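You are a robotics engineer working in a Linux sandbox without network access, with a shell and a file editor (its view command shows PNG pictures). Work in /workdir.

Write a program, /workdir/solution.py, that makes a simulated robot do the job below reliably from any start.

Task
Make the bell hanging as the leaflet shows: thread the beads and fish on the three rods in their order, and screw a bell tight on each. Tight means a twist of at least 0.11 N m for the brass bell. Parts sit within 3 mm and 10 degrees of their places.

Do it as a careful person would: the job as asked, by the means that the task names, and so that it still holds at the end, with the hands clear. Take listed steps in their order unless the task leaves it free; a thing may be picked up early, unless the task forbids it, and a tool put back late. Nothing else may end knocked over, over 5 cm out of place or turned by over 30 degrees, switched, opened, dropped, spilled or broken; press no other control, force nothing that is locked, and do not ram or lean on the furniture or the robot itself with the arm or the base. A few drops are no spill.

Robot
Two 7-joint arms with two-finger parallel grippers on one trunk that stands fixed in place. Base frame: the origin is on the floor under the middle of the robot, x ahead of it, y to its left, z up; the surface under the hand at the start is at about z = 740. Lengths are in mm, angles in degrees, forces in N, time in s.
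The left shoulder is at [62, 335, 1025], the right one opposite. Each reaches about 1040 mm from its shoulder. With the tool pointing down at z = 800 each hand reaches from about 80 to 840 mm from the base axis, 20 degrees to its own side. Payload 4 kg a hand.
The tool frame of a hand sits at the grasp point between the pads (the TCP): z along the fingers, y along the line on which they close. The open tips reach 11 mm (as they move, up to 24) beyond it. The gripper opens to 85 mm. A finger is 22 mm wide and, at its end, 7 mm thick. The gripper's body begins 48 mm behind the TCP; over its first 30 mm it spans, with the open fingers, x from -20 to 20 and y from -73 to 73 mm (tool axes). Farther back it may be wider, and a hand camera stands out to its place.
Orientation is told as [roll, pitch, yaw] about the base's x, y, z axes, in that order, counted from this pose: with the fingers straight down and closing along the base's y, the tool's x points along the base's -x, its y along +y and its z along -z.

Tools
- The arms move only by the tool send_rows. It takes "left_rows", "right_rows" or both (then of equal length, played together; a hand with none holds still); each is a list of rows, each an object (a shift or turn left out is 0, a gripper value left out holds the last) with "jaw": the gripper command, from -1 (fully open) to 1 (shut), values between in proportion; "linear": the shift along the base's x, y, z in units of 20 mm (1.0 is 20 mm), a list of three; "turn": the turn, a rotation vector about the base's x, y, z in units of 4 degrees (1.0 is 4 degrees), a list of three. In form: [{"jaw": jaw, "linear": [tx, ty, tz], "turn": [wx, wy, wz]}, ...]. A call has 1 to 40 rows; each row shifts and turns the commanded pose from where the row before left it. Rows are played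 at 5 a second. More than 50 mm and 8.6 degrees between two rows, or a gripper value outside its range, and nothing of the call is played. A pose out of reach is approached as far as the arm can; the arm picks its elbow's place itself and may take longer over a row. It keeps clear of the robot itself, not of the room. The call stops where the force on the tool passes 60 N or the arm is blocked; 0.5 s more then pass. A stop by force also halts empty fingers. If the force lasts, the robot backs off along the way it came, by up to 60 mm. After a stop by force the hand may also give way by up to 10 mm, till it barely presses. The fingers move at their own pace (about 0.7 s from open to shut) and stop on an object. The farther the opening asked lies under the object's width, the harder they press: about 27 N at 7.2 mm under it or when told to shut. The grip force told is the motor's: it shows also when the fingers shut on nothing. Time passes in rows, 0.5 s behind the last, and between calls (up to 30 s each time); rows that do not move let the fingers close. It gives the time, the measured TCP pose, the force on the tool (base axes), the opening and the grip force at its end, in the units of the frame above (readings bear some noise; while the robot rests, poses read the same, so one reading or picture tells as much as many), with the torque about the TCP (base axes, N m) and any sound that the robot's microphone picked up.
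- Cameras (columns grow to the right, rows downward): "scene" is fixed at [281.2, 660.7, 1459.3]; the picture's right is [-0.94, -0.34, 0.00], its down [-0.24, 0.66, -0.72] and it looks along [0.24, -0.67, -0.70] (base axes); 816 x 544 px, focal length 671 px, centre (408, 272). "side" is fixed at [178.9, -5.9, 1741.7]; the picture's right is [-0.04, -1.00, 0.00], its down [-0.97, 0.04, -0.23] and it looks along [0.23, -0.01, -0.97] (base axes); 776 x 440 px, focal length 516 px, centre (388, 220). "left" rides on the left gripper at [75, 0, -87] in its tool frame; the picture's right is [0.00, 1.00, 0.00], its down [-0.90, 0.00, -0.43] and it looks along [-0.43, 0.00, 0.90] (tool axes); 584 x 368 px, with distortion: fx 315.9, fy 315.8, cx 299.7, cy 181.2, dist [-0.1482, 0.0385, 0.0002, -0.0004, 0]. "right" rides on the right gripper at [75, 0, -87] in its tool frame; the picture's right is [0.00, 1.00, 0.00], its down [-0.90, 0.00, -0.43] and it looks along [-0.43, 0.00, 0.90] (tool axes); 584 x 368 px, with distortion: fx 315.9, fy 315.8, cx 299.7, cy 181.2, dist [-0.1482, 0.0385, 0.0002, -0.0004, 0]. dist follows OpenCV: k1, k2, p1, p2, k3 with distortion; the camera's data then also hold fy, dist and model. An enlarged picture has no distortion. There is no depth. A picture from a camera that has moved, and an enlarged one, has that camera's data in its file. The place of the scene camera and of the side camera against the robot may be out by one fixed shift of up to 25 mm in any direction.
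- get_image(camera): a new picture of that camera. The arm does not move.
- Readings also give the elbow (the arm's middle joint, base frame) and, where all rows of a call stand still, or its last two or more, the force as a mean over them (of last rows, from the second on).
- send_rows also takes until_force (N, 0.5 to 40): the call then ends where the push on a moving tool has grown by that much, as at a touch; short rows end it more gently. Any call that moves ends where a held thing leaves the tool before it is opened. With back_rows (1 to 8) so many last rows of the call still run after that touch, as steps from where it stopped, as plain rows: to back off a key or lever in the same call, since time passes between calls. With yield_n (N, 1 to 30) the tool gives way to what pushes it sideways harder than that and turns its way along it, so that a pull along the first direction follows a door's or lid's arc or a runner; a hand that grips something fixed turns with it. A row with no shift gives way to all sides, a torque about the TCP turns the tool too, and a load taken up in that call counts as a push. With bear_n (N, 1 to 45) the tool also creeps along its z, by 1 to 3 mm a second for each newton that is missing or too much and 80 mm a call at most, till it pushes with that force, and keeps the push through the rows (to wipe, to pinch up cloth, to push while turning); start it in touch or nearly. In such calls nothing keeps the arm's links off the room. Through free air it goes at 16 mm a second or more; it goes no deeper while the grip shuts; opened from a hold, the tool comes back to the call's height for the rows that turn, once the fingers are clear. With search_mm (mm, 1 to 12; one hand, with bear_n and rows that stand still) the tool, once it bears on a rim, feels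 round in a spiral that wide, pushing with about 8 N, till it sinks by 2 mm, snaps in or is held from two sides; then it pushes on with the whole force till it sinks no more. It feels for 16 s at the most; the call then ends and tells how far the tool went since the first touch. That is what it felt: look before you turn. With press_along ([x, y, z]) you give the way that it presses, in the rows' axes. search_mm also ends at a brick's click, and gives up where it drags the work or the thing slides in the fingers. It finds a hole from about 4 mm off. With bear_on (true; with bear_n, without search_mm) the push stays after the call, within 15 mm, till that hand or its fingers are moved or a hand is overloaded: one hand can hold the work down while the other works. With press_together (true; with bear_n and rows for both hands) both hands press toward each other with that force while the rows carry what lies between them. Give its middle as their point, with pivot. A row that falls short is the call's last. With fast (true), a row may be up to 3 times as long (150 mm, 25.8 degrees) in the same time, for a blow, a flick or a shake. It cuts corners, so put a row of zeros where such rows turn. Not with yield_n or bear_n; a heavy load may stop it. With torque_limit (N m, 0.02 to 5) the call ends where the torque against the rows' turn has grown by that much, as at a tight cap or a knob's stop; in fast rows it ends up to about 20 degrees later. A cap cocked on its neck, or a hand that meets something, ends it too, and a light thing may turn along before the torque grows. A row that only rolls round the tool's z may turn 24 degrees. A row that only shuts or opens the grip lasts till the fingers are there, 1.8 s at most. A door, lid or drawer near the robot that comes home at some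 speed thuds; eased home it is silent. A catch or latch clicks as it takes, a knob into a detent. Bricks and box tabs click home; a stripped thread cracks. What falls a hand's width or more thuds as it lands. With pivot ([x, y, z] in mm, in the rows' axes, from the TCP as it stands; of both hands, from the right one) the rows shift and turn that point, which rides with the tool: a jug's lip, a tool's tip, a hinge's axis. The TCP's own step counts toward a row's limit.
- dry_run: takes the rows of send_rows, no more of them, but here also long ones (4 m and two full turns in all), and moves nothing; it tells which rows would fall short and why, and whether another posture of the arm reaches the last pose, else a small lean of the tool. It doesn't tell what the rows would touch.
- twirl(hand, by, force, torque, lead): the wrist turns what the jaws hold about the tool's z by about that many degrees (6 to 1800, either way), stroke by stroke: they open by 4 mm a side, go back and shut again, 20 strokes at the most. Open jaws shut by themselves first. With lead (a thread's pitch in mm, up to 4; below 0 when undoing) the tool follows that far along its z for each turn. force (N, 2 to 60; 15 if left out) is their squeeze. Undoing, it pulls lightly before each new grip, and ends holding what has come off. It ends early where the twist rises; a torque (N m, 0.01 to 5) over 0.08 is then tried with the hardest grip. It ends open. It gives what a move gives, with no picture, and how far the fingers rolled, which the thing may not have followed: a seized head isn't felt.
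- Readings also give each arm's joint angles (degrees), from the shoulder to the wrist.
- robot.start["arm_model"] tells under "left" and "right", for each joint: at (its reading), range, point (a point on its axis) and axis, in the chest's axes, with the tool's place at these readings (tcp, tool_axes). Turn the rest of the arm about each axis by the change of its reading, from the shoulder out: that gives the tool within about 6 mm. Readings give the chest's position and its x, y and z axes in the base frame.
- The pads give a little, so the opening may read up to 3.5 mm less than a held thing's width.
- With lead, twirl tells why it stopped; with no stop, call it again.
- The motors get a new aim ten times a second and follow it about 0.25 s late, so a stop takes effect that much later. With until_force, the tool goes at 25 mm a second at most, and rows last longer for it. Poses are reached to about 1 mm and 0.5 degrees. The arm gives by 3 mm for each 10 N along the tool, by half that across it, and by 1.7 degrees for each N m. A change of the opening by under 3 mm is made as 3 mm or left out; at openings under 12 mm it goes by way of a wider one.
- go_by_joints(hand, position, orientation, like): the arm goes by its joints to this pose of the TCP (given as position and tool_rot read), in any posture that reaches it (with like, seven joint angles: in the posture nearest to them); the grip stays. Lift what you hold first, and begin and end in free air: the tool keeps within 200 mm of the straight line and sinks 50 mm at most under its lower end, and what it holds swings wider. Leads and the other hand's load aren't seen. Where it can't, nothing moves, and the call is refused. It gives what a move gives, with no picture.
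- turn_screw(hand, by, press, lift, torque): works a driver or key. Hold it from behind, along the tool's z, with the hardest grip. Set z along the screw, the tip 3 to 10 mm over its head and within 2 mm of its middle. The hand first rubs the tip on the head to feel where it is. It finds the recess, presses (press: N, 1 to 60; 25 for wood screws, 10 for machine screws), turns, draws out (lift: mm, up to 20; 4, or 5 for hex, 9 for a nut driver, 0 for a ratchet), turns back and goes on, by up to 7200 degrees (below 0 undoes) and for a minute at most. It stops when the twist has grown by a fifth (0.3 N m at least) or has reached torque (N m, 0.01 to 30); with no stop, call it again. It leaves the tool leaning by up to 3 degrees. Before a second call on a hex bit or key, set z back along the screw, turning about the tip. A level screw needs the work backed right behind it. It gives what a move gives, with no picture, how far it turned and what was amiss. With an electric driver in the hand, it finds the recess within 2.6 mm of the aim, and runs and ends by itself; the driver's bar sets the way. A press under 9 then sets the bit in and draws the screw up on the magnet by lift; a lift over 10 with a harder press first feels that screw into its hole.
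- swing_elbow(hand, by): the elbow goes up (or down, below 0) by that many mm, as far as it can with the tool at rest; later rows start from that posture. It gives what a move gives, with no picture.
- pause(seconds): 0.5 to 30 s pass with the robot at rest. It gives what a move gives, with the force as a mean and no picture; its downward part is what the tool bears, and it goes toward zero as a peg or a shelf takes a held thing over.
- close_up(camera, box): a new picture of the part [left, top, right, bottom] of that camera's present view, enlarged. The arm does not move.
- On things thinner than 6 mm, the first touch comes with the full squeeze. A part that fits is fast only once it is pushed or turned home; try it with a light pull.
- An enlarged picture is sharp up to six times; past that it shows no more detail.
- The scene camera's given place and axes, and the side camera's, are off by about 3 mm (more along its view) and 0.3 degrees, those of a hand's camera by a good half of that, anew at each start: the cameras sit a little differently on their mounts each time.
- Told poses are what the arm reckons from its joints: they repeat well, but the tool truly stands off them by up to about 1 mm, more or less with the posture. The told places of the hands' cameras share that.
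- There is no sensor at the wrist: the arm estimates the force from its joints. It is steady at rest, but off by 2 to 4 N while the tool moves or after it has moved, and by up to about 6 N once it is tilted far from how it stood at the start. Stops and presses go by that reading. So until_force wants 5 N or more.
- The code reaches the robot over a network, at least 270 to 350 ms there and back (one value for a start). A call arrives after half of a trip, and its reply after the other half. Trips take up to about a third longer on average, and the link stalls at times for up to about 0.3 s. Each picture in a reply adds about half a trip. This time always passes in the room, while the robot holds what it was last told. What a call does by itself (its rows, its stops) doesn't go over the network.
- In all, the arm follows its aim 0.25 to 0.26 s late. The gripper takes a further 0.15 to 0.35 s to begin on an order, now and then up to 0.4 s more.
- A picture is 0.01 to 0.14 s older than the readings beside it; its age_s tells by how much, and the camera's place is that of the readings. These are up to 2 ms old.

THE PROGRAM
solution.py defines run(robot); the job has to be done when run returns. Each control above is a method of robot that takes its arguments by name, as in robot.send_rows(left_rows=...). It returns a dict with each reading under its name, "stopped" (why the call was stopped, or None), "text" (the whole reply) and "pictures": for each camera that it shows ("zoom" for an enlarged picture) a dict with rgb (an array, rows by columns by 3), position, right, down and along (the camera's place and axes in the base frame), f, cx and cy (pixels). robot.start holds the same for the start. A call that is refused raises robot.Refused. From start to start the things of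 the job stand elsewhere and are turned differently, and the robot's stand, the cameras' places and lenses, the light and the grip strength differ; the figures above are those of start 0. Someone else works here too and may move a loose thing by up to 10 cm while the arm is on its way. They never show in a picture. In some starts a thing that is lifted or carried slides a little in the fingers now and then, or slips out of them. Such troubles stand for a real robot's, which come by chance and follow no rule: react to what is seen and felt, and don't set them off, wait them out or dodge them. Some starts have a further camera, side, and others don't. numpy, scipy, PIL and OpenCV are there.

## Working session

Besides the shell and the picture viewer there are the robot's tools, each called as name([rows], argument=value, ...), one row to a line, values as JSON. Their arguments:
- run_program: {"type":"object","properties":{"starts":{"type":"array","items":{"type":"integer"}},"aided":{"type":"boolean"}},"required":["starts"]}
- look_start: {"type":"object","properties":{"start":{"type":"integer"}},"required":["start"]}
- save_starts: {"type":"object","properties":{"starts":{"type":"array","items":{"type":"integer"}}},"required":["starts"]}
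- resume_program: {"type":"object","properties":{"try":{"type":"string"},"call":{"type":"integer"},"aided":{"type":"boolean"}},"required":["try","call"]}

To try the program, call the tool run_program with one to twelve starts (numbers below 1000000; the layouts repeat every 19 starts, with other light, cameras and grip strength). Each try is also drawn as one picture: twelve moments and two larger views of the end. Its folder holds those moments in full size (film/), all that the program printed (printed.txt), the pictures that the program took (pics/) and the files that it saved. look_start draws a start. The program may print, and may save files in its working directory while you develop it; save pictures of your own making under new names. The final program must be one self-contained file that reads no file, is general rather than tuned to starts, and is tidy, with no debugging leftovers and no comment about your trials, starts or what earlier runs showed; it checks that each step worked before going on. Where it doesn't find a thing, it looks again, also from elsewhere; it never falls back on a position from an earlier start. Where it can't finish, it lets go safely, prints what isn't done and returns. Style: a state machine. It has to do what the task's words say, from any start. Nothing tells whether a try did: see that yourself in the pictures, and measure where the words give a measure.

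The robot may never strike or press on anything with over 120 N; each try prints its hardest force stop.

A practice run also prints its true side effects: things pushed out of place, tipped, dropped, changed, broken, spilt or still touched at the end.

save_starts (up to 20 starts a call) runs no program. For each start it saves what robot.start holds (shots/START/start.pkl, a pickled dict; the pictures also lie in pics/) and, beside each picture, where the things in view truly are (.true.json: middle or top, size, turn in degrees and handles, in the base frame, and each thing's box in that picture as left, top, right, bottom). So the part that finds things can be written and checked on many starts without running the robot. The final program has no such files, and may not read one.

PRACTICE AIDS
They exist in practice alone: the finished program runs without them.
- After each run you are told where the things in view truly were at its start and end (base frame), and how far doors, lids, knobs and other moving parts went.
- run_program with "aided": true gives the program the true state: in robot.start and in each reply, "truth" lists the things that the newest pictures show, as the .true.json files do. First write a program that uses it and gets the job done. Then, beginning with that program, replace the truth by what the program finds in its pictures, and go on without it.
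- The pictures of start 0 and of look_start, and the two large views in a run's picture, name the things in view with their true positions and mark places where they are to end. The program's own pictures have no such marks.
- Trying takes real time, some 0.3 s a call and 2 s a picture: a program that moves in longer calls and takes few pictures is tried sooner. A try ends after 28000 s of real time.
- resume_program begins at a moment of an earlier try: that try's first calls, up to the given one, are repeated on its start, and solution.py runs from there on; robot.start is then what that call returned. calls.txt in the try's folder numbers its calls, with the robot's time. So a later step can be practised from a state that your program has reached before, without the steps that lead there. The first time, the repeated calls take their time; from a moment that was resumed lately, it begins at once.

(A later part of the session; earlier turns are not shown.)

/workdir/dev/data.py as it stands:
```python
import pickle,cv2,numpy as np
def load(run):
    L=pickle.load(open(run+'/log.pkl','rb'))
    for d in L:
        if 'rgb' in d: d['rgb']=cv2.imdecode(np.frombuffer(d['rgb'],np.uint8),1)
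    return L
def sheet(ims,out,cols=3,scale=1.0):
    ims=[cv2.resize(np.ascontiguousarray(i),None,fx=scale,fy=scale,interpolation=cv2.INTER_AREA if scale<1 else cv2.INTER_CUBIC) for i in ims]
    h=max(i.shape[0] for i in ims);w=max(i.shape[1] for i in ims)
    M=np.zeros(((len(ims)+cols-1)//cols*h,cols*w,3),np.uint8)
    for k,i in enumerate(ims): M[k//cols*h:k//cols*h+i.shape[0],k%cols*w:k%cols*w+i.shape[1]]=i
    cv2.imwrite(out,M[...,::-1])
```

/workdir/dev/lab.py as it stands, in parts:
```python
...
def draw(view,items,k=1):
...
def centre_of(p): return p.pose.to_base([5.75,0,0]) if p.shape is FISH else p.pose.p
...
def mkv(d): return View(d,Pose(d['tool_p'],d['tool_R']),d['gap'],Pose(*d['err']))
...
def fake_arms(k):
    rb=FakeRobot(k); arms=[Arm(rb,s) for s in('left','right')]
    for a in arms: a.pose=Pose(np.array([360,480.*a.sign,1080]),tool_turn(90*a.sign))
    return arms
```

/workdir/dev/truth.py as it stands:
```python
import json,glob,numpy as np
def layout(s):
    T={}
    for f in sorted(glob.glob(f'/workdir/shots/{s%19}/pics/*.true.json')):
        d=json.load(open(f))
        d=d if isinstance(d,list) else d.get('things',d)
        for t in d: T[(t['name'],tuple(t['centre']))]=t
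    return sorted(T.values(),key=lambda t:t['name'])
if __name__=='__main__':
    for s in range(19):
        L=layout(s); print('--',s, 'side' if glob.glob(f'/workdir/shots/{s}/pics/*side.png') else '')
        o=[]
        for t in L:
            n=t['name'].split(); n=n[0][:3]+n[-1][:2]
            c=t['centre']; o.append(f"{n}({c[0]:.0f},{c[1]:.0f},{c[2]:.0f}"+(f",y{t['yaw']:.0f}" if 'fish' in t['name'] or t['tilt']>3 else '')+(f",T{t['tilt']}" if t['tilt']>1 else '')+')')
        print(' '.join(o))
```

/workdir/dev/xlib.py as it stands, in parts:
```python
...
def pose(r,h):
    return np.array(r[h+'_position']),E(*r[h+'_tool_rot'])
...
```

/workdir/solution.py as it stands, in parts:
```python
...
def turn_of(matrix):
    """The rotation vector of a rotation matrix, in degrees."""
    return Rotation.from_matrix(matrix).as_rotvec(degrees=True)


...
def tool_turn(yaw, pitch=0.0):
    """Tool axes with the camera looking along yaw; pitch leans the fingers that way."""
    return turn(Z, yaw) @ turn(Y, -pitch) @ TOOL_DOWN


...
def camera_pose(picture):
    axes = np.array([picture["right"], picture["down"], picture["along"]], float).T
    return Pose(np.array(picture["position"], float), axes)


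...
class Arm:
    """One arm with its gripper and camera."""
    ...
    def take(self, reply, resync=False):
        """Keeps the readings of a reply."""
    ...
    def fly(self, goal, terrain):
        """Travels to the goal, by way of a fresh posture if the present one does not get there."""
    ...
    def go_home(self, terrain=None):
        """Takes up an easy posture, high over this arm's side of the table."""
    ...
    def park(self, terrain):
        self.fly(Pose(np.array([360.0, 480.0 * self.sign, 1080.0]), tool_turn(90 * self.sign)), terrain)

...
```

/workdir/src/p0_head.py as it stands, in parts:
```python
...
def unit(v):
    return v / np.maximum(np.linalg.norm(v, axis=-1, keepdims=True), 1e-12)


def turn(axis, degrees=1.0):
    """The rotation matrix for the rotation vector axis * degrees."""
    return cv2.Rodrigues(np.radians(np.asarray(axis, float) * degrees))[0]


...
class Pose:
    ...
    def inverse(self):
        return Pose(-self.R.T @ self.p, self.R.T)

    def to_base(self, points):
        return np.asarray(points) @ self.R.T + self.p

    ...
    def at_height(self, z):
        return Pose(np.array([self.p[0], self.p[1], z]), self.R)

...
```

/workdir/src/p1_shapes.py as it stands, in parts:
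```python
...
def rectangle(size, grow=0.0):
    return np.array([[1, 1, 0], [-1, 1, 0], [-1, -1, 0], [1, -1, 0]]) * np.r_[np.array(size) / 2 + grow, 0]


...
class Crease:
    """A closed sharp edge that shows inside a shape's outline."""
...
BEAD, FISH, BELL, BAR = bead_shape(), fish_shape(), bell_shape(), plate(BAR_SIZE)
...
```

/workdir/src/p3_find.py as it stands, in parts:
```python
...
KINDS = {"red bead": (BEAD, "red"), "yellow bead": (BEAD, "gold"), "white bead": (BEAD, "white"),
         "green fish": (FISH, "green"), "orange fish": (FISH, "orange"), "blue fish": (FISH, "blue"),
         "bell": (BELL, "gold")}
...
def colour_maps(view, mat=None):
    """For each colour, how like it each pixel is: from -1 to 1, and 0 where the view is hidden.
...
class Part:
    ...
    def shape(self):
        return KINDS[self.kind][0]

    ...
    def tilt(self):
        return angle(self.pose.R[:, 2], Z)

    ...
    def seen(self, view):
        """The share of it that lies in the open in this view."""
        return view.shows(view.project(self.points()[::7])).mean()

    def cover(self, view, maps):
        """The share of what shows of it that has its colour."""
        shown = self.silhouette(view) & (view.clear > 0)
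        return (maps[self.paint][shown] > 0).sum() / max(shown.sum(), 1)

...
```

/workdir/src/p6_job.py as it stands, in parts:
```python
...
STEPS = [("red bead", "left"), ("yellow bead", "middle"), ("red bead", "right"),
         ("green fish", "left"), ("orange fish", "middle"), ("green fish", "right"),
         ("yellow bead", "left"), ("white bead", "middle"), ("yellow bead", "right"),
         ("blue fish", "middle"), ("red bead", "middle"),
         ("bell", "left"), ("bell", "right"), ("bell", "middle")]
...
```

```bash
cd /workdir; grep -h "stop twirl" runs/013_start*/log.txt runs/012_start0/log.txt | sed -e 's/the twist at the wrist rose to the torque asked for/TORQUE/' -e "s/'fingers rolled'/r/" | cut -c10-140; tail -5 runs/013_start50/printed.txt; grep -n "twirl" runs/013_start50/calls.txt | head -4 | cut -c1-400
```

```text
twirl #523 None [700.6 100.1 885.9] [ 0.1  0.1 -1. ] {r: 720.0, 'strokes': 6} 
twirl #524 None [700.7  99.7 883.7] [-0.8 -1.7 -1.7] {r: 720.0, 'strokes': 6} 
twirl #525 TORQUE [700.7  99.3 884.1] [-0.3 -1.  -0.2] {r: 2.0, 'strokes': 2} 
twirl #568 None [699.1 -81.1 884. ] [ 1.5  1.2 -0.4] {r: 720.0, 'strokes': 5} 
twirl #569 None [699.5 -79.6 882.6] [ 1.8  1.5 -2. ] {r: 720.0, 'strokes': 5} 
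twirl #570 TORQUE [699.4 -80.3 882.6] [ 2.  -0.2 -0.8] {r: 11.0, 'strokes': 2} 
twirl #611 None [695.4  17.  933.5] [ 0.1 -1.1 -0.4] {r: 720.0, 'strokes': 6} 
twirl #612 None [695.3  22.9 939.7] [-0.6 -0.8 -0.3] {r: 720.0, 'strokes': 6} 
twirl #613 TORQUE [695.1  22.8 940. ] [ 0.4 -1.8 -0.2] {r: 13.0, 'strokes': 2} 
twirl #498 None [450.8 100.5 883.2] [1.  1.3 0.8] {r: 720.0, 'strokes': 6} 
twirl #499 None [450.  102.2 881.7] [-0.7  0.9  0.5] {r: 720.0, 'strokes': 6} 
twirl #500 TORQUE [450.7 101.9 881.9] [ 0.9  1.2 -0.5] {r: 11.0, 'strokes': 2} 
twirl #552 None [450.6 -78.7 884.8] [ 0.4  0.7 -0.5] {r: 720.0, 'strokes': 5} 
twirl #553 None [449.4 -78.6 883.3] [-0.5  0.2 -1.5] {r: 720.0, 'strokes': 6} 
twirl #554 TORQUE [449.9 -78.8 883.6] [ 0.5  2.6 -1.7] {r: 2.0, 'strokes': 2} 
twirl #633 None [450.6  11.1 930.1] [-0.2 -0.1 -0.3] {r: 720.0, 'strokes': 5} 
twirl #634 None [450.9  11.4 929.1] [ 0.3  2.4 -0.6] {r: 720.0, 'strokes': 5} 
twirl #635 TORQUE [450.7  11.3 929.3] [-0.5  0.7 -1. ] {r: 12.0, 'strokes': 2} 
twirl #459 None [450.5 149.  883.6] [ 1.5 -0.8 -1.5] {r: 720.0, 'strokes': 6} 
twirl #460 None [450.2 149.2 882.5] [ 2.4 -0.2 -1.2] {r: 720.0, 'strokes': 6} 
twirl #461 TORQUE [450.6 149.8 883.2] [ 2.2  0.9 -2.1] {r: 22.0, 'strokes': 2} 
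twirl #503 None [450.1 -31.3 884.2] [-1.7 -0.4  2.1] {r: 720.0, 'strokes': 5} 
twirl #504 None [450.  -32.3 883.7] [-1.1 -1.3  2.5] {r: 720.0, 'strokes': 5} 
twirl #505 TORQUE [449.6 -32.3 883.7] [-1.6 -1.6  2.7] {r: 11.0, 'strokes': 2} 
twirl #570 None [449.9  58.3 929.8] [-1.4 -1.   1.6] {r: 720.0, 'strokes': 5} 
twirl #571 None [450.1  58.4 929. ] [-1.   0.   2.2] {r: 720.0, 'strokes': 5} 
twirl #572 TORQUE [450.4  57.9 929. ] [-1.5 -0.3  1. ] {r: 28.0, 'strokes': 2} 
twirl #500 None [449.2 101.8 883.4] [-1.   0.5  0.1] {r: 720.0, 'strokes': 5} 
twirl #501 None [449.3 101.1 881.4] [-1.2  0.8  0.8] {r: 720.0, 'strokes': 5} 
twirl #502 TORQUE [449.7 101.6 881.4] [-1.4  0.5  0.7] {r: 2.0, 'strokes': 2} 
twirl #542 None [448.9 -78.1 883. ] [-0.1  0.6  0.2] {r: 720.0, 'strokes': 5} 
twirl #543 None [448.7 -77.8 882.6] [-0.9  0.7 -0.6] {r: 720.0, 'strokes': 6} 
twirl #544 TORQUE [449.1 -77.7 882.8] [-0.5  1.4 -1.5] {r: 11.0, 'strokes': 2} 
twirl #583 None [449.4  11.8 929.4] [ 0.   0.8 -0.7] {r: 720.0, 'strokes': 5} 
twirl #584 None [449.2  11.3 927.4] [-1.9  1.6  0. ] {r: 720.0, 'strokes': 5} 
twirl #585 TORQUE [449.1  11.9 927.6] [-1.2  0.6  0.7] {r: 28.0, 'strokes': 2} 
twirl #834 None [450.8 107.2 883.3] [0.4 0.5 0.7] {r: 720.0, 'strokes': 5} 
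twirl #835 None [451.  106.4 883. ] [ 1.4  0.8 -0.2] {r: 720.0, 'strokes': 5} 
twirl #836 TORQUE [451.  105.9 883.1] [ 0.2  0.1 -0.2] {r: 18.0, 'strokes': 2} 
twirl #652 None [500.2 106.7 883.8] [-2.   1.8 -2.7] {r: 720.0, 'strokes': 5} 
twirl #653 None [499.2 108.3 882.4] [-0.7  1.8 -0.8] {r: 720.0, 'strokes': 5} 
twirl #654 TORQUE [499.6 108.3 882.6] [-1.   2.1 -1.2] {r: 2.0, 'strokes': 2} 
t=1371 5:aim>set_down 5:aim>set_down
500:500 906.9 s twirl
501:501 967.1 s twirl
502:502 980.2 s twirl
542:542 1091.8 s twirl
```

```bash
cd /workdir; python - <<'E'
import sys; sys.path.insert(0,'dev')
from truth import layout
for s in range(19):
    L=layout(s)
    b=[t for t in L if t['name'] in('hanging bar','bar holder')]
    print(s,b[0]['centre'][:2] if b else None, [(t['name'].split()[0][:3]+t['name'].split()[-1][:2],t['tilt']) for t in L if t['tilt']>5 and t['name'].split()[-1] in('fish','bead','bell')])
import pickle
for r in ['012_start0','013_start39','013_start41','013_start43','013_start48','013_start50','013_start54']:
    L=pickle.load(open(f'runs/{r}/log.pkl','rb')); seen={}
    for d in L:
        for t in d['truth'] or []:
            if t['name'].split()[-1] in('fish','bead'):
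                seen.setdefault(t['name'],set()).add(int(round(t['tilt']/30)*30))
    print(r,{k.split()[0][:3]+k[-4:]:sorted(v) for k,v in seen.items()})
L=pickle.load(open(f'runs/013_start48/log.pkl','rb'))
print([(i,d['tag']) for i,d in enumerate(L) if d['step']==4])
E
```

```text
0 [500.0, 10.0] []
1 None [('yelbe', 26)]
2 [450.0, 60.0] [('brabe', 65)]
3 [450.0, 10.0] [('brabe', 72), ('orafi', 90), ('redbe', 180)]
4 [500.0, -40.0] [('grefi', 90), ('orafi', 19)]
5 None [('orafi', 20)]
6 [450.0, 110.0] [('blufi', 90)]
7 None []
8 [500.0, 10.0] [('blufi', 16), ('brabe', 88), ('grefi', 14)]
9 [450.0, 10.0] []
10 None [('blufi', 12), ('brabe', 72), ('orafi', 90)]
11 [550.0, -40.0] [('brabe', 73), ('brabe', 65)]
12 [450.0, 10.0] [('grefi', 95)]
13 [450.0, 60.0] [('orafi', 19)]
14 None [('grefi', 90)]
15 None [('brabe', 74), ('grefi', 90)]
16 [450.0, 10.0] [('redbe', 96)]
17 None [('brabe', 72), ('brabe', 65)]
18 [500.0, 110.0] [('grefi', 16), ('yelbe', 19)]
012_start0 {'redbead': [0], 'grefish': [0], 'yelbead': [0], 'orafish': [0, 90, 180], 'whibead': [0], 'blufish': [0]}
013_start39 {'redbead': [0], 'grefish': [0], 'yelbead': [0, 30], 'orafish': [0], 'whibead': [0], 'blufish': [0]}
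013_start41 {'redbead': [0, 180], 'grefish': [0], 'yelbead': [0], 'orafish': [0, 90], 'whibead': [0], 'blufish': [0]}
013_start43 {'redbead': [0], 'grefish': [0], 'yelbead': [0], 'orafish': [0, 30], 'whibead': [0], 'blufish': [0]}
013_start48 {'redbead': [0], 'grefish': [0], 'yelbead': [0], 'orafish': [0, 90], 'whibead': [0], 'blufish': [0]}
013_start50 {'redbead': [0], 'grefish': [0, 90, 180], 'yelbead': [0], 'orafish': [0], 'whibead': [0], 'blufish': [0]}
013_start54 {'redbead': [0, 90, 180], 'grefish': [0], 'yelbead': [0], 'orafish': [0], 'whibead': [0], 'blufish': [0]}
[(44, 'look'), (45, 'look'), (46, 'look'), (47, 'grasp'), (48, 'set_down'), (49, 'look'), (50, 'look'), (51, 'look'), (52, 'grasp'), (53, 'aim'), (54, 'check')]
```

```bash
cd /workdir; python - <<'E'
exec(open('/workdir/dev/lab.py').read())
L=load('runs/013_start48'); M=load('runs/013_start50')
ims=[L[45]['rgb'],L[46]['rgb']]
ix=[i for i,d in enumerate(M) if d['tag']=='look' and d['kind']=='green fish' and any('green fish'==t['name'] and 80<t['tilt']<100 for t in d['truth'])]
print(ix); ims+= [M[ix[1]]['rgb'],M[ix[2]]['rgb']]
sheet(ims,'view/a.png',cols=2)
for i,d in enumerate(M):
    for t in d['truth']:
        if t['name']=='green fish' and t['tilt']>150: print(i,d['tag'],t['centre'],t['yaw'],t['tilt'],end='; ')
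E
```

```text
[38, 39, 40, 50, 51, 52, 55, 56, 57]
60 look [508.0, -190.0, 762.0] -60.0 180; 61 look [508.0, -190.0, 762.0] -60.0 180; 62 look [508.0, -190.0, 762.0] -60.0 180; 63 grasp [508.0, -190.0, 762.0] -60.0 180; 64 aim [447.0, -121.0, 875.0] -90.0 179; 65 check [449.0, -84.0, 808.0] -90.0 180; 66 look [449.0, -84.0, 808.0] -90.0 180; 67 look [449.0, -84.0, 808.0] -90.0 180; 68 look [449.0, -84.0, 808.0] -90.0 180; 69 grasp [449.0, -84.0, 808.0] -90.0 180; 70 aim [449.0, -84.0, 808.0] -90.0 180; 71 check [449.0, -84.0, 808.0] -90.0 180; 72 look [449.0, -84.0, 808.0] -90.0 180; 73 look [449.0, -84.0, 808.0] -90.0 180; 74 look [449.0, -84.0, 808.0] -90.0 180; 75 grasp [449.0, -84.0, 808.0] -90.0 180; 76 aim [449.0, -84.0, 808.0] -90.0 180; 77 check [449.0, -83.0, 808.0] -90.0 180; 78 look [449.0, -83.0, 808.0] -90.0 180; 79 look [449.0, -83.0, 808.0] -90.0 180; 80 look [449.0, -83.0, 808.0] -90.0 180; 81 grasp [449.0, -83.0, 808.0] -90.0 180; 82 aim [449.0, -83.0, 808.0] -90.0 180; 83 check [449.0, -83.0, 808.0] -90.0 180; 84 look [449.0, -83.0, 808.0] -90.0 180; 85 look [449.0, -83.0, 808.0] -90.0 180; 86 look [449.0, -83.0, 808.0] -90.0 180; 87 grasp [449.0, -83.0, 808.0] -90.0 180; 88 aim [449.0, -83.0, 808.0] -90.0 180; 89 check [449.0, -83.0, 808.0] -90.0 180; 90 look [449.0, -83.0, 808.0] -90.0 180; 91 look [449.0, -83.0, 808.0] -90.0 180; 92 look [449.0, -83.0, 808.0] -90.0 180; 93 grasp [449.0, -83.0, 808.0] -90.0 180; 94 aim [449.0, -83.0, 808.0] -90.0 180; 95 check [449.0, -83.0, 808.0] -90.0 180; 96 look [449.0, -83.0, 808.0] -90.0 180; 97 look [449.0, -83.0, 808.0] -90.0 180; 98 look [449.0, -83.0, 808.0] -90.0 180; 99 grasp [449.0, -83.0, 808.0] -90.0 180; 100 aim [449.0, -83.0, 808.0] -90.0 180; 101 check [449.0, -83.0, 808.0] -90.0 180; 102 look [449.0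, -84.0, 808.0] -90.0 180; 103 look [449.0, -84.0, 808.0] -90.0 180; 104 look [449.0, -84.0, 808.0] -90.0 180; 105 grasp [449.0, -84.0, 808.0] -90.0 180; 106 aim [449.0, -84.0, 808.0] -90.0 180; 107 check [449.0, -83.0, 808.0] -90.0 180; 108 look [450.0, -84.0, 808.0] -90.0 180; 109 look [450.0, -84.0, 808.0] -90.0 180; 110 look [450.0, -84.0, 808.0] -90.0 180; 111 grasp [450.0, -84.0, 808.0] -90.0 180; 112 aim [450.0, -84.0, 808.0] -90.0 180; 113 check [450.0, -83.0, 808.0] -90.0 180; 
```

View /workdir/view/a.png

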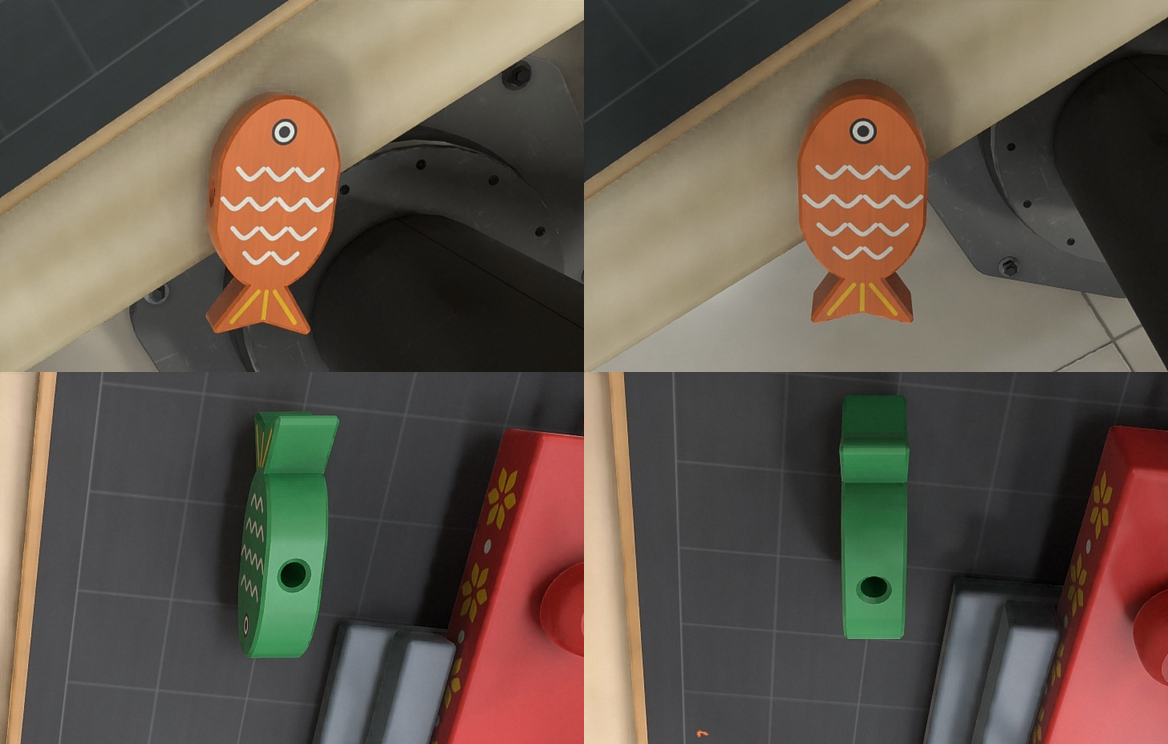

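```bash
cd /workdir; cat > /tmp/t9.py <<'E'
exec(open('/workdir/dev/lab.py').read())
from multiprocessing import Pool
cv2.setNumThreads(1)
mode=sys.argv[1]; which=sys.argv[2]
def ridge(x,z,facing,within,w=1.0): return Crease(np.array([[x,-6.3,z],[x,6.3,z]]),turn(Y,facing)@Z,w,0,within)
if 'c' in mode:
    FISH.creases=list(FISH.creases)+[c for s in(1,-1) for c in (ridge(21.9,s*4.8,90-s*73,41),ridge(33.8,s*12.0,90-s*62,45))]+[ridge(31.4,0,90,70,.5)]
def new(kind,view,held):
    def fitted(held, doubt): return Part(kind, view.tool @ held).fitted([view], doubt, axes=view.tool.R)
    part = fitted(held, (1.5, 0.8, 1.5, 1, 8, 1))
    if 'm' in mode:
        if part.share<.55 or part.shape is FISH:
            slid = [Pose(held.p + [x, 0, z], turn(Y, tilt) @ held.R) for x, z, tilt in product((-4, 0, 4), (0, 4, 8), (-20,-10, 0,10, 20))]
            part = max(part, *(fitted(pose, (3, 0.8, 3, 2, 12, 2)) for pose in slid), key=lambda part: part.merit)
    elif 'r' in mode:
        if part.share<.55:
            slid = [Pose(held.p + [x, 0, z], turn(Y, tilt) @ held.R) for x, z, tilt in product((-5, 0, 5), (0, 4, 8), (-20, 0, 20))]
            part = max(part, *(fitted(pose, (3, 0.8, 3, 2, 12, 2)) for pose in slid), key=lambda part: part.merit)
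        ray=unit(part.pose.p-view.camera.p)
        st=[view.tool.inverse()@Pose(part.pose.p+d*ray,turn(view.tool.R[:,1],t)@part.pose.R) for d,t in product((-4,0,4,8),(-8,0,8))]
        part = max(part, *(fitted(pose, (3, 0.8, 3, 1, 12, 1)) for pose in st), key=lambda part: part.merit)
    return part
def one(r):
    L=load(r); out=[]
    for i,d in enumerate(L):
        if d['tag'] not in('aim','set_down') or not d['fits'] or not d['truth'] or which not in d['kind']: continue
        v=mkv(d); held=Pose(*d['held'][:2])
        # start from the hold as planned, where the first sighting of this grip is
        j=i
        while L[j-1]['tag'] in('aim','set_down'): j-=1
        held=Pose(*L[j]['held'][:2])
        p=new(d['kind'],v,held); c=centre_of(p)
        T=[t for t in d['truth'] if t['name'].split()[-1]==which]
        if not T: continue
        t=min(T,key=lambda t:np.linalg.norm(c-t['centre'])); e=(c-t['centre'])@v.tool.R
        if np.linalg.norm(e)>15: continue
        out.append((r[-7:],i,e,min(p.tilt(),180-p.tilt())-min(t['tilt'],180-t['tilt']),p.share,(v.tool.inverse()@p.pose).p-held.p))
    return out
with Pool(2) as P: R=sum(P.map(one,sorted(glob.glob('runs/01[23]_*'))),[])
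E_=np.array([np.r_[o[2],o[3],o[4]] for o in R]); print(mode,len(R),'mean',E_.mean(0),'sd',E_.std(0))
for o in R:
    if np.abs(o[2]-np.median(E_,0)[:3]).max()>1.8 or abs(o[3])>3: print('  ',o[0],o[1],o[2].round(1),round(o[3]),round(o[4],2),o[5].round(1))
E
for m in o m r cr cm; do python /tmp/t9.py $m fish; done
```

```text
o 70 mean [ 0.65  0.13 -0.79 -0.03  0.82] sd [1.2  0.45 1.47 1.3  0.1 ]
   _start0 53 [-2.6 -0.3 -1. ] -1 0.26 [ 0.3  0.1 -0.5]
   _start0 90 [-0.2  0.8  2.1] 1 0.8 [ 0.6  0.4 -1. ]
   _start0 91 [-1.1  0.1  2.5] -1 0.78 [ 0.   0.5 -0.4]
   _start0 92 [-1.   0.7  1.2] -3 0.61 [0.7 0.3 0. ]
   _start0 93 [-0.7  0.3  2.2] -1 0.84 [1.6 0.4 0.4]
   start39 42 [-1.1 -0.3 -0.4] 0 0.87 [-0.4  0.2  1.9]
   start39 49 [-0.1  0.2  0.3] 4 0.45 [0.8 0.3 0.2]
   start41 85 [ 2.8  0.5 -1.8] -3 0.8 [-0.8  0.5  0.2]
   start43 43 [-1.5 -0.  -0.6] 1 0.82 [ 0.5 -0.3  0.5]
   start43 49 [-1.  -0.6 -0.2] 0 0.77 [-0.2 -0.3 -1.2]
   start43 55 [-1.  -0.3 -0. ] 0 0.88 [-0.1 -0.4 -0.3]
   start50 59 [-1.2 -0.8 -0. ] -1 0.85 [ 0.9 -0.7  0.7]
   start54 54 [ 2.4  0.2 -3.8] -1 0.79 [0.4 1.3 1.8]
   start54 55 [ 2.3 -0.1 -3.8] 0 0.65 [0.3 1.1 1.8]
   start54 101 [ 2.9  0.4 -6.8] 1 0.71 [-1.5  1.5  0.2]
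   start54 102 [ 2.6  0.3 -5. ] -2 0.74 [-1.8  1.4  1.8]
   start54 126 [ 2.1 -0.4 -4.7] 7 0.64 [ 1.   0.8 -0.5]
m 70 mean [ 0.56  0.09 -0.07  0.43  0.86] sd [1.03 0.44 1.15 1.39 0.05]
   start39 42 [-1.3 -0.2 -0.1] 0 0.87 [-0.6  0.2  2.2]
   start39 49 [-2.9  0.3  6.6] 5 0.64 [-1.9  0.5  6.6]
   start43 43 [-1.5 -0.  -0.5] 1 0.82 [ 0.5 -0.3  0.5]
   start48 48 [-1.1 -1.   0.5] -1 0.87 [-1.4 -0.9  2.7]
   start50 59 [-1.5 -0.9  0.4] -1 0.85 [ 0.6 -0.7  1.1]
   start54 119 [0.8 0.3 1.3] 3 0.83 [-0.2  1.1  2.8]
   start54 138 [0.7 0.3 2.9] 5 0.79 [-1.5  1.1  4.3]
   start54 144 [ 1.  -0.2  2.9] 6 0.81 [-1.2  1.   2.1]
   start54 156 [0.6 0.  2.4] 4 0.82 [-0.6  1.   3.6]
r 70 mean [ 0.57  0.12 -0.13  0.35  0.86] sd [1.01 0.44 1.07 1.05 0.05]
   start39 42 [-1.2 -0.2 -0.2] 0 0.87 [-0.5  0.2  2.1]
   start39 49 [-2.8  0.3  6.4] 5 0.64 [-1.8  0.5  6.4]
   start41 54 [ 2.4  0.9 -2.8] 1 0.8 [ 1.   0.2 -1.1]
   start43 43 [-1.4 -0.  -0.7] 1 0.82 [ 0.6 -0.3  0.4]
   start43 55 [-1.  -0.4  0. ] 0 0.88 [-0.1 -0.4 -0.2]
   start48 48 [-1.1 -1.   0.5] -1 0.87 [-1.4 -0.9  2.7]
   start50 59 [-1.1 -0.8 -0.1] -1 0.85 [ 1.  -0.7  0.6]
   start54 138 [0.9 0.4 1.8] 3 0.82 [-1.3  1.2  3.4]
cr 70 mean [ 0.61  0.12 -0.16  0.69  0.82] sd [1.05 0.45 1.14 1.12 0.07]
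   start39 49 [-2.9  0.3  6.6] 5 0.56 [-2.   0.5  6.6]
   start41 54 [ 2.4  0.9 -2.8] 1 0.8 [ 1.   0.2 -1.1]
   start43 43 [-1.9 -0.1  0.2] 2 0.7 [ 0.1 -0.4  1.5]
   start43 55 [-1.2 -0.4  0.7] 1 0.73 [-0.4 -0.4  0.7]
   start48 53 [ 0.7  0.6 -2.2] 2 0.75 [-0.3 -0.1  0.5]
   start50 59 [-1.2 -0.8 -0.1] -1 0.82 [ 0.9 -0.7  0.6]
   start54 138 [0.9 0.4 1.8] 3 0.82 [-1.3  1.2  3.4]
cm 70 mean [ 0.61  0.08 -0.15  0.68  0.82] sd [0.99 0.44 0.86 1.36 0.07]
   start39 42 [-1.6 -0.3  0.6] -2 0.69 [-0.8  0.2  3.2]
   start43 43 [-1.7 -0.   0. ] 2 0.7 [ 0.3 -0.3  1.3]
   start43 55 [-1.2 -0.4  0.7] 1 0.72 [-0.3 -0.4  0.6]
   start48 53 [ 0.7  0.6 -2.2] 2 0.75 [-0.3 -0.1  0.4]
   start50 59 [-1.1 -0.8 -0.1] -1 0.83 [ 0.9 -0.7  0.6]
   start54 119 [0.8 0.3 1.3] 3 0.83 [-0.2  1.1  2.8]
   start54 138 [0.7 0.3 2.9] 5 0.79 [-1.5  1.1  4.3]
   start54 144 [ 1.  -0.2  2.9] 6 0.81 [-1.2  1.   2.1]
   start54 156 [0.6 0.  2.4] 4 0.82 [-0.6  1.   3.6]
```

```bash
cd /workdir; python - <<'E'
exec(open('/workdir/dev/lab.py').read())
ims=[]
for r,i in (('013_start39',49),('013_start54',138),('013_start41',54)):
    d=load('runs/'+r)[i]; v=mkv(d); ims+=[d['rgb'],draw(v,[(FISH,Pose(p,R)) for k,p,R in d['fits']])]
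sheet(ims,'view/a.png',cols=2)
E
```

```text
(no output)
```

View /workdir/view/a.png

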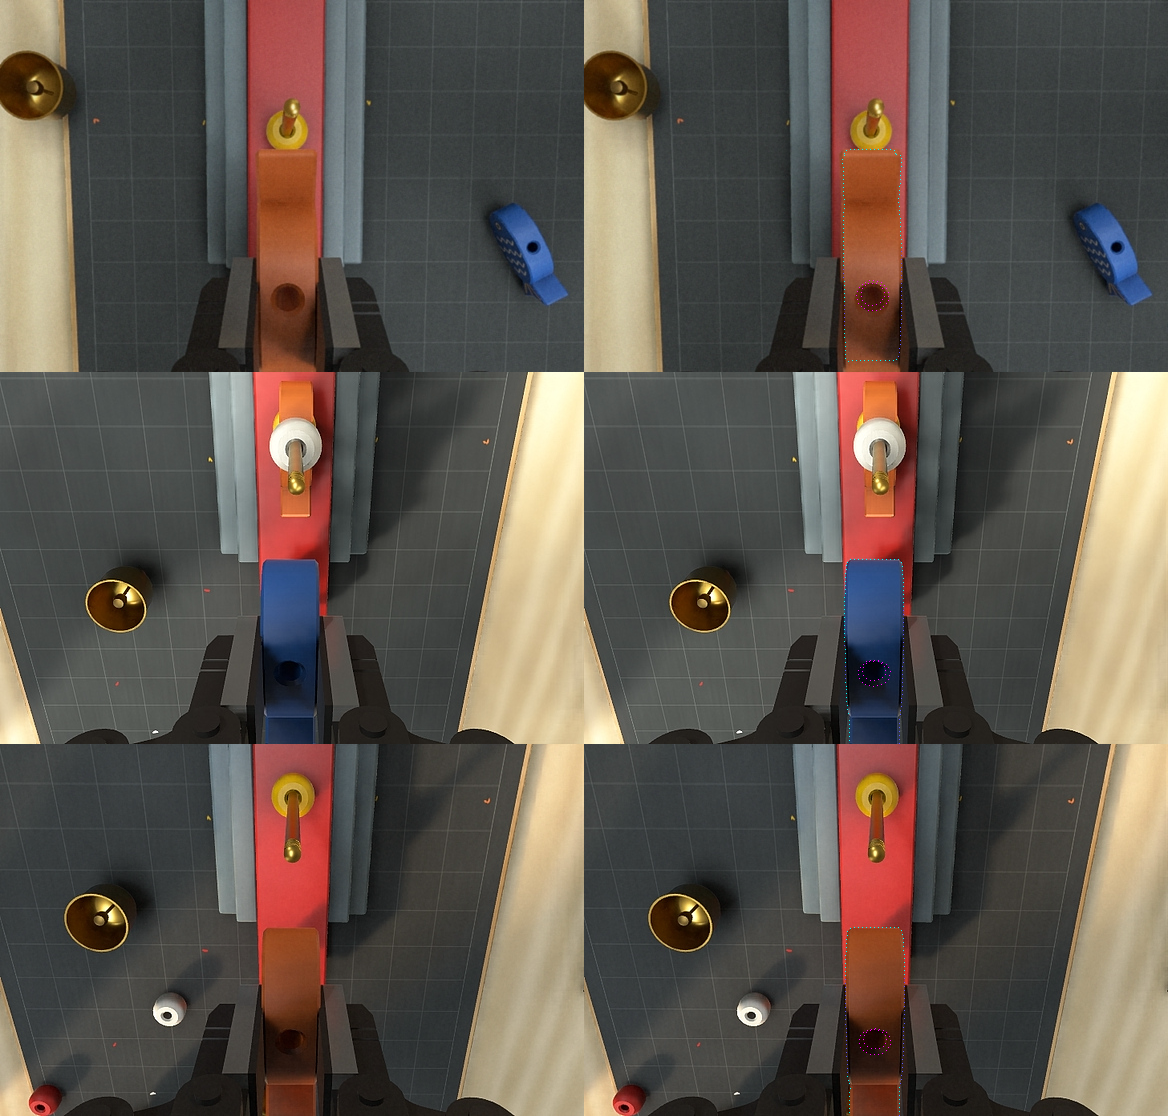

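```bash
cd /workdir; python - <<'E'
exec(open('/workdir/dev/lab.py').read())
for k in range(0,19,2):
    A=fake_arms(k); print(k,*[(a.mount.p,turn_of(a.mount.R)) for a in A], A[0].lens.get('age_s'))
E
cat > /tmp/m.py <<'E'
def run(robot):
    np.set_printoptions(precision=2,suppress=True,linewidth=200)
    for side in('left','right'):
        a=Arm(robot,side); print(side,'start',a.mount.p,turn_of(a.mount.R))
        def m(tag):
            r=robot.get_image(camera=side); c=camera_pose(r['pictures'][side]); M=a.pose.inverse()@c
            print(' ',tag,M.p,turn_of(M.R),side+'_position' in r, end='')
            a.take(robot.pause(seconds=.5)); M=a.pose.inverse()@c; print(' after pause',M.p)
        m('still')
        a.go_home(); m('home'); a.park(None); m('park')
        a.fly(Pose(np.array([450,0,1000.]),tool_turn(0)),None); m('a')
        a.fly(Pose(np.array([450,0,950.]),tool_turn(200*a.sign,-20)),None); m('b')
        a.park(None)
E
cat src/p*.py /tmp/m.py > solution.py
```

```text
0 (array([ 75.3 ,   0.53, -88.5 ]), array([-19.82, -19.97,  88.52])) (array([ 74.7,   1.2, -86.8]), array([-19.93, -20.02,  88.46])) 0.114
2 (array([ 74.95,  -0.1 , -88.57]), array([-20.01, -19.99,  88.34])) (array([ 73.6,  -0.3, -86.7]), array([-20.04, -19.95,  88.33])) 0.031
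4 (array([ 74.95,  -0.5 , -88.57]), array([-19.99, -19.96,  88.39])) (array([ 74.75,  -1.3 , -86.73]), array([-19.96, -19.92,  88.37])) 0.045
6 (array([ 74.8 ,  -0.07, -88.  ]), array([-19.99, -19.96,  88.47])) (array([ 74.6 ,  -0.17, -86.8 ]), array([-19.93, -19.94,  88.46])) 0.115
8 (array([ 74.6,  -0.2, -88.8]), array([-20.07, -19.99,  88.4 ])) (array([ 74.05,  -1.25, -86.83]), array([-20.01, -19.97,  88.4 ])) 0.047
10 (array([ 74.9,   0.5, -88.6]), array([-20.  , -20.03,  88.36])) (array([ 74.4 ,   0.89, -86.9 ]), array([-20.02, -19.98,  88.39])) 0.052
12 (array([ 75.6,  -0.1, -88.1]), array([-19.92, -20.03,  88.4 ])) (array([ 75.9 ,  -0.82, -86.7 ]), array([-20.02, -19.99,  88.39])) 0.049
14 (array([ 75. ,  -0.3, -88.5]), array([-19.97, -19.97,  88.29])) (array([ 74.85,  -1.3 , -86.93]), array([-19.93, -19.92,  88.34])) 0.024
16 (array([ 75. ,  -0.3, -88.3]), array([-19.94, -19.93,  88.3 ])) (array([ 75.2,  -1.3, -86.6]), array([-20.01, -19.96,  88.27])) 0.047
18 (array([ 75.1,  -0.3, -88.5]), array([-20.08, -20.09,  88.32])) (array([ 75.35,  -1.18, -86.67]), array([-20.03, -20.12,  88.23])) 0.034
```

run_program(starts=[54], aided=true)

```text
start 54: the program ran to its end; ended at 77 s after 38 calls; force stops 0; side effects: none; picture: runs/016_start54/film.png
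truly, at the start (base frame, mm): red barrel bead middle [333.0, -179.0, 756.0], turned -65.0 degrees; green fish middle [565.0, 260.0, 762.0], turned -162.0 degrees; yellow barrel bead middle [339.0, 278.0, 756.0], turned -117.0 degrees; yellow barrel bead middle [376.0, -179.0, 756.0], turned 84.0 degrees; orange fish middle [563.0, 71.0, 762.0], turned -145.0 degrees; white barrel bead middle [400.0, -136.0, 756.0], turned -15.0 degrees; blue fish middle [343.0, 92.0, 762.0], turned -146.0 degrees; red barrel bead middle [568.0, 374.0, 750.0], turned -14.0 degrees; red barrel bead middle [276.0, -232.0, 756.0], turned -12.0 degrees; green fish middle [335.0, 3.0, 762.0], turned 132.0 degrees; yellow barrel bead middle [534.0, -3.0, 756.0], turned -61.0 degrees; brass bell middle [325.0, -275.0, 778.0], turned 35.0 degrees; brass bell middle [415.0, -280.0, 778.0], turned -90.0 degrees; brass bell middle [348.0, -84.0, 768.0], turned -112.0 degrees; hanging bar middle [450.0, 10.0, 825.0], turned -90.0 degrees; bar holder middle [450.0, 10.0, 758.0], turned -90.0 degrees
truly, at the end (base frame, mm): red barrel bead middle [333.0, -179.0, 756.0], turned -65.0 degrees; green fish middle [565.0, 260.0, 762.0], turned -162.0 degrees; yellow barrel bead middle [339.0, 278.0, 756.0], turned -117.0 degrees; yellow barrel bead middle [376.0, -179.0, 756.0], turned 84.0 degrees; orange fish middle [563.0, 71.0, 762.0], turned -145.0 degrees; white barrel bead middle [400.0, -136.0, 756.0], turned -15.0 degrees; blue fish middle [343.0, 92.0, 762.0], turned -146.0 degrees; red barrel bead middle [568.0, 374.0, 750.0], turned -14.0 degrees; red barrel bead middle [276.0, -232.0, 756.0], turned -12.0 degrees; green fish middle [335.0, 3.0, 762.0], turned 132.0 degrees;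 yellow barrel bead middle [534.0, -3.0, 756.0], turned -61.0 degrees; brass bell middle [325.0, -275.0, 778.0], turned 35.0 degrees; brass bell middle [415.0, -280.0, 778.0], turned -90.0 degrees; brass bell middle [348.0, -84.0, 768.0], turned -112.0 degrees; bell peg strip middle [415.0, -280.0, 757.0], turned -90.0 degrees; fish peg strip middle [415.0, 210.0, 763.0], turned -90.0 degrees
left start [ 75.2   0.3 -88.3] [-20.1  -20.04  88.39]
  still [ 75.2   0.  -88.2] [-20.11 -20.05  88.41] False after pause [ 75.2   0.  -88.2]
  home [ 75.05  -0.07 -88.17] [-19.99 -20.14  88.4 ] False after pause [ 74.95   0.   -88.27]
  park [ 75.05   0.03 -88.37] [-19.99 -20.14  88.41] False after pause [ 75.05   0.03 -88.37]
  a [ 74.94   0.66 -88.53] [-20.08 -20.04  88.39] False after pause [ 74.94   0.66 -88.43]
  b [ 75.5   -0.22 -88.21] [-19.84 -19.96  88.45] False after pause [ 75.43  -0.13 -88.13]
right start [ 75.15   1.1  -87.03] [-20.15 -19.99  88.42]
  still [ 75.25   0.9  -87.03] [-20.15 -19.99  88.42] False after pause [ 75.15   1.   -87.03]
  home [ 76.2    0.02 -86.97] [-20.04 -19.87  88.37] False after pause [ 76.2    0.25 -86.77]
  park [ 76.     0.25 -87.03] [-20.02 -19.91  88.43] False after pause [ 76.     0.25 -86.93]
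  a [ 75.06   0.75 -87.01] [-20.12 -20.04  88.4 ] False after pause [ 75.06   0.85 -86.9 ]
  b [ 74.75  -1.11 -87.01] [-19.91 -20.03  88.45] False after pause [ 74.75  -1.11 -87.01]
```

```bash
cd /workdir; for r in 54 39 41 43 48 50; do echo $r; grep "cal " runs/013_start$r/log.txt; done; python dev/bias.py runs/013_start54; python - <<'E'
import pickle,numpy as np,json,glob
print(glob.glob('/workdir/runs/013_start54/pics/*')[:6])
E
```

```text
54
    cal 5 [450.   10.5 777. ] -0.2 [-2.2 -0.2  2.7] [ 0.  -0.2  0. ] 0.75
    cal 5 [450.7  11.7 777. ] 0.1 [-1.1  0.4  0.3] [ 0.  -0.1 -0.1] 0.71
39
    cal 5 [700.1  11.  777. ] 0.3 [-1.  -2.1 -1. ] [-0.   0.  -0.2] 0.83
    cal 5 [698.7  10.9 777. ] 0.0 [ 3.   1.  -2.9] [ 0.  -0.2  0. ] 0.85
41
    cal 5 [449.9  10.5 777. ] -0.0 [-0.3  0.4  2.1] [-0.1 -0.2 -0. ] 0.75
    cal 5 [450.5  11.  777. ] -0.1 [ 2.4  0.1 -1.2] [ 0.1 -0.3 -0. ] 0.73
43
    cal 5 [450.9  60.2 777. ] -0.1 [ 3.   1.5 -1. ] [ 0.2 -0.1  0.1] 0.36
    cal 5 [450.1  59.3 777. ] 0.1 [0.  1.2 1.8] [ 0.  -0.2  0.1] 0.82
48
    cal 5 [550.1 160.8 777. ] 0.1 [0.5 0.4 1.7] [-0.  -0.1 -0.1] 0.86
    cal 5 [548.8 160.1 777. ] 0.2 [ 1.3  0.9 -1.7] [-0.1 -0.1 -0.1] 0.87
50
    cal 5 [448.8  10.  777. ] -0.2 [ 2.9 -0.5 -1.5] [ 0.  -0.2  0.1] 0.82
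    cal 5 [448.6  10.  777. ] 0.1 [-0.4  0.9 -1.6] [-0.1 -0.1 -0. ] 0.79
runs/013_start54
   ('left', 'bead') 5 held [ 0.2 -0.1  0.4] rod [-0.1  0.4  0.1] rel [ 0.3 -0.6  0.3] sd [0.5 0.4 0.5]
   ('left', 'fish') 2 held [0.2 0.2 1.1] rod [ 0.   0.1 -0. ] rel [0.1 0.1 1.1] sd [0.  0.3 0.6]
   ('right', 'bead') 2 held [ 1.2  0.7 -0.2] rod [ 1.1  0.9 -0.1] rel [ 0.2 -0.2 -0.1] sd [0.2 0.8 0.2]
   ('right', 'bell') 13 held [ 0.5 -1.   1.4] rod [ 0.  -1.1  0.4] rel [0.4 0.  1. ] sd [0.3 0.2 0.5]
   ('right', 'fish') 15 held [1.5 0.3 1.2] rod [ 1.2  0.5 -0.1] rel [ 0.3 -0.2  1.3] sd [0.5 0.3 1. ]
['/workdir/runs/013_start54/pics/366_zoom.png', '/workdir/runs/013_start54/pics/786_zoom.png', '/workdir/runs/013_start54/pics/272_zoom.png', '/workdir/runs/013_start54/pics/831_zoom.json', '/workdir/runs/013_start54/pics/693_zoom.png', '/workdir/runs/013_start54/pics/696_zoom.json']
```

save_starts(starts=[39,41,43,48,50])

```text
shots/39: start.pkl, pics/000_scene.true.json, pics/000_right.true.json, pics/000_left.true.json, pics/000_side.true.json
shots/41: start.pkl, pics/000_scene.true.json, pics/000_right.true.json, pics/000_left.true.json, pics/000_side.true.json
shots/43: start.pkl, pics/000_scene.true.json, pics/000_right.true.json, pics/000_left.true.json, pics/000_side.true.json
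shots/48: start.pkl, pics/000_scene.true.json, pics/000_right.true.json, pics/000_left.true.json, pics/000_side.true.json
shots/50: start.pkl, pics/000_scene.true.json, pics/000_right.true.json, pics/000_left.true.json, pics/000_side.true.json
```

```bash
cd /workdir; python - <<'E'
exec(open('/workdir/dev/lab.py').read())
class F:
    def __init__(s,k): s.start=pickle.load(open(f'/workdir/shots/{k}/start.pkl','rb'))
for k in (39,41,43,48,50):
    L=pickle.load(open(f'runs/013_start{k}/log.pkl','rb'))
    for s in('left','right'):
        a=Arm(F(k),s); off=a.pose.R@(a.mount.p-[75,0,-87])
        E=[]
        for d in L:
            if d['side']==s and d['tag']=='grasp' and d['fits'] and d['truth']:
                kk,p,R=d['fits'][0]; c=p+(5.75*R[:,0] if 'fish' in kk else 0)
                E.append(min((c-np.array(t['centre']) for t in d['truth']),key=np.linalg.norm))
        print(k,s,'offset',off.round(1),'grasp err',np.median(E,0).round(1) if E else None,len(E))
E
```

```text
39 left offset [-0.3  0.1  1.4] grasp err [0.  0.7 0.8] 11
39 right offset [-1.3  0.3 -0.2] grasp err [-1.2  0.7  0.2] 5
41 left offset [0.2 0.1 1.2] grasp err [0.  0.2 1.1] 10
41 right offset [ 0.9  0.7 -0.2] grasp err [1.7 1.2 1.3] 7
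43 left offset [ 0.3 -0.6  1.4] grasp err [0.2 0.2 0.6] 12
43 right offset [ 0.  -1.1 -0.1] grasp err [-0.1 -1.4  0.6] 3
48 left offset [-0.2 -0.   1.6] grasp err [0.7 0.4 1.1] 9
48 right offset [-1.1 -0.3 -0.1] grasp err None 0
50 left offset [-0.5  0.1  1.4] grasp err [-0.9 -0.   1.3] 12
50 right offset [-0.8  1.   0. ] grasp err [-1.1  0.8  1.1] 4
```

```bash
cd /workdir; cat > /tmp/t10.py <<'E'
exec(open('/workdir/dev/lab.py').read())
from multiprocessing import Pool
cv2.setNumThreads(1)
def one(r):
    L=load(r); out=[]
    for i,d in enumerate(L):
        if d['tag']!='check' or not d['fits']: continue
        v=mkv(d); k,p,R=d['fits'][0]; bar=Pose(*d['bar']); mat=bar.at_height(748).to_base(rectangle((220,420)))
        maps=colour_maps(v,mat); P=Part(k,Pose(p,R)).fitted([v],(.3,.3,.3,1,1,1),reach=1)
        out.append(('pos',k,P.share,P.cover(v,maps),r[-2:],i))
        kind,rod=STEPS[d['step']]
        nxt=[kk for kk,rr in STEPS[d['step']+1:] if rr==rod][:1]
        for kk in nxt:
            sh=KINDS[kk][0]; q=Pose(p+(P.shape.half_height+sh.half_height+3*(sh is BELL))*Z,bar.R@turn(Z,-90))
            N=max((Part(kk,q@Pose(0*Z,turn(Z,y))).fitted([v],(1,1,2,2,2,15)) for y in (range(0,360,30) if sh is FISH else [0])),key=lambda n:n.merit)
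            out.append(('neg',kk,N.share,N.cover(v,maps),r[-2:],i))
    return out
with Pool(2) as P: R=sum(P.map(one,sorted(glob.glob('runs/01[23]_*'))),[])
for k in KINDS:
    for s in('pos','neg'):
        a=np.array([o[2:4] for o in R if o[0]==s and o[1]==k])
        if len(a): print(k,s,len(a),'share',np.percentile(a[:,0],[0,50,100]),'cover',np.percentile(a[:,1],[0,50,100]))
E
python /tmp/t10.py
```

```text
red bead pos 20 share [0.51 0.59 0.76] cover [0.8  0.95 1.  ]
red bead neg 6 share [0.2  0.26 0.3 ] cover [0.21 0.25 0.26]
yellow bead pos 20 share [0.61 0.72 0.81] cover [0.58 0.98 0.99]
yellow bead neg 14 share [0.19 0.24 0.27] cover [0.1  0.12 0.15]
white bead pos 7 share [0.56 0.64 0.69] cover [0.69 0.76 0.77]
white bead neg 7 share [0.14 0.18 0.21] cover [0. 0. 0.]
green fish pos 14 share [0.83 0.85 0.88] cover [0.84 0.87 0.91]
green fish neg 14 share [0.18 0.22 0.26] cover [0. 0. 0.]
orange fish pos 7 share [0.7  0.73 0.77] cover [0.51 0.96 0.97]
orange fish neg 7 share [0.18 0.22 0.27] cover [0.07 0.18 0.22]
blue fish pos 6 share [0.85 0.86 0.88] cover [0.77 0.81 0.84]
blue fish neg 7 share [0.2  0.26 0.39] cover [0. 0. 0.]
bell pos 14 share [0.8  0.93 0.95] cover [0.75 0.84 0.92]
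bell neg 19 share [0.08 0.14 0.21] cover [0.02 0.1  0.28]
```

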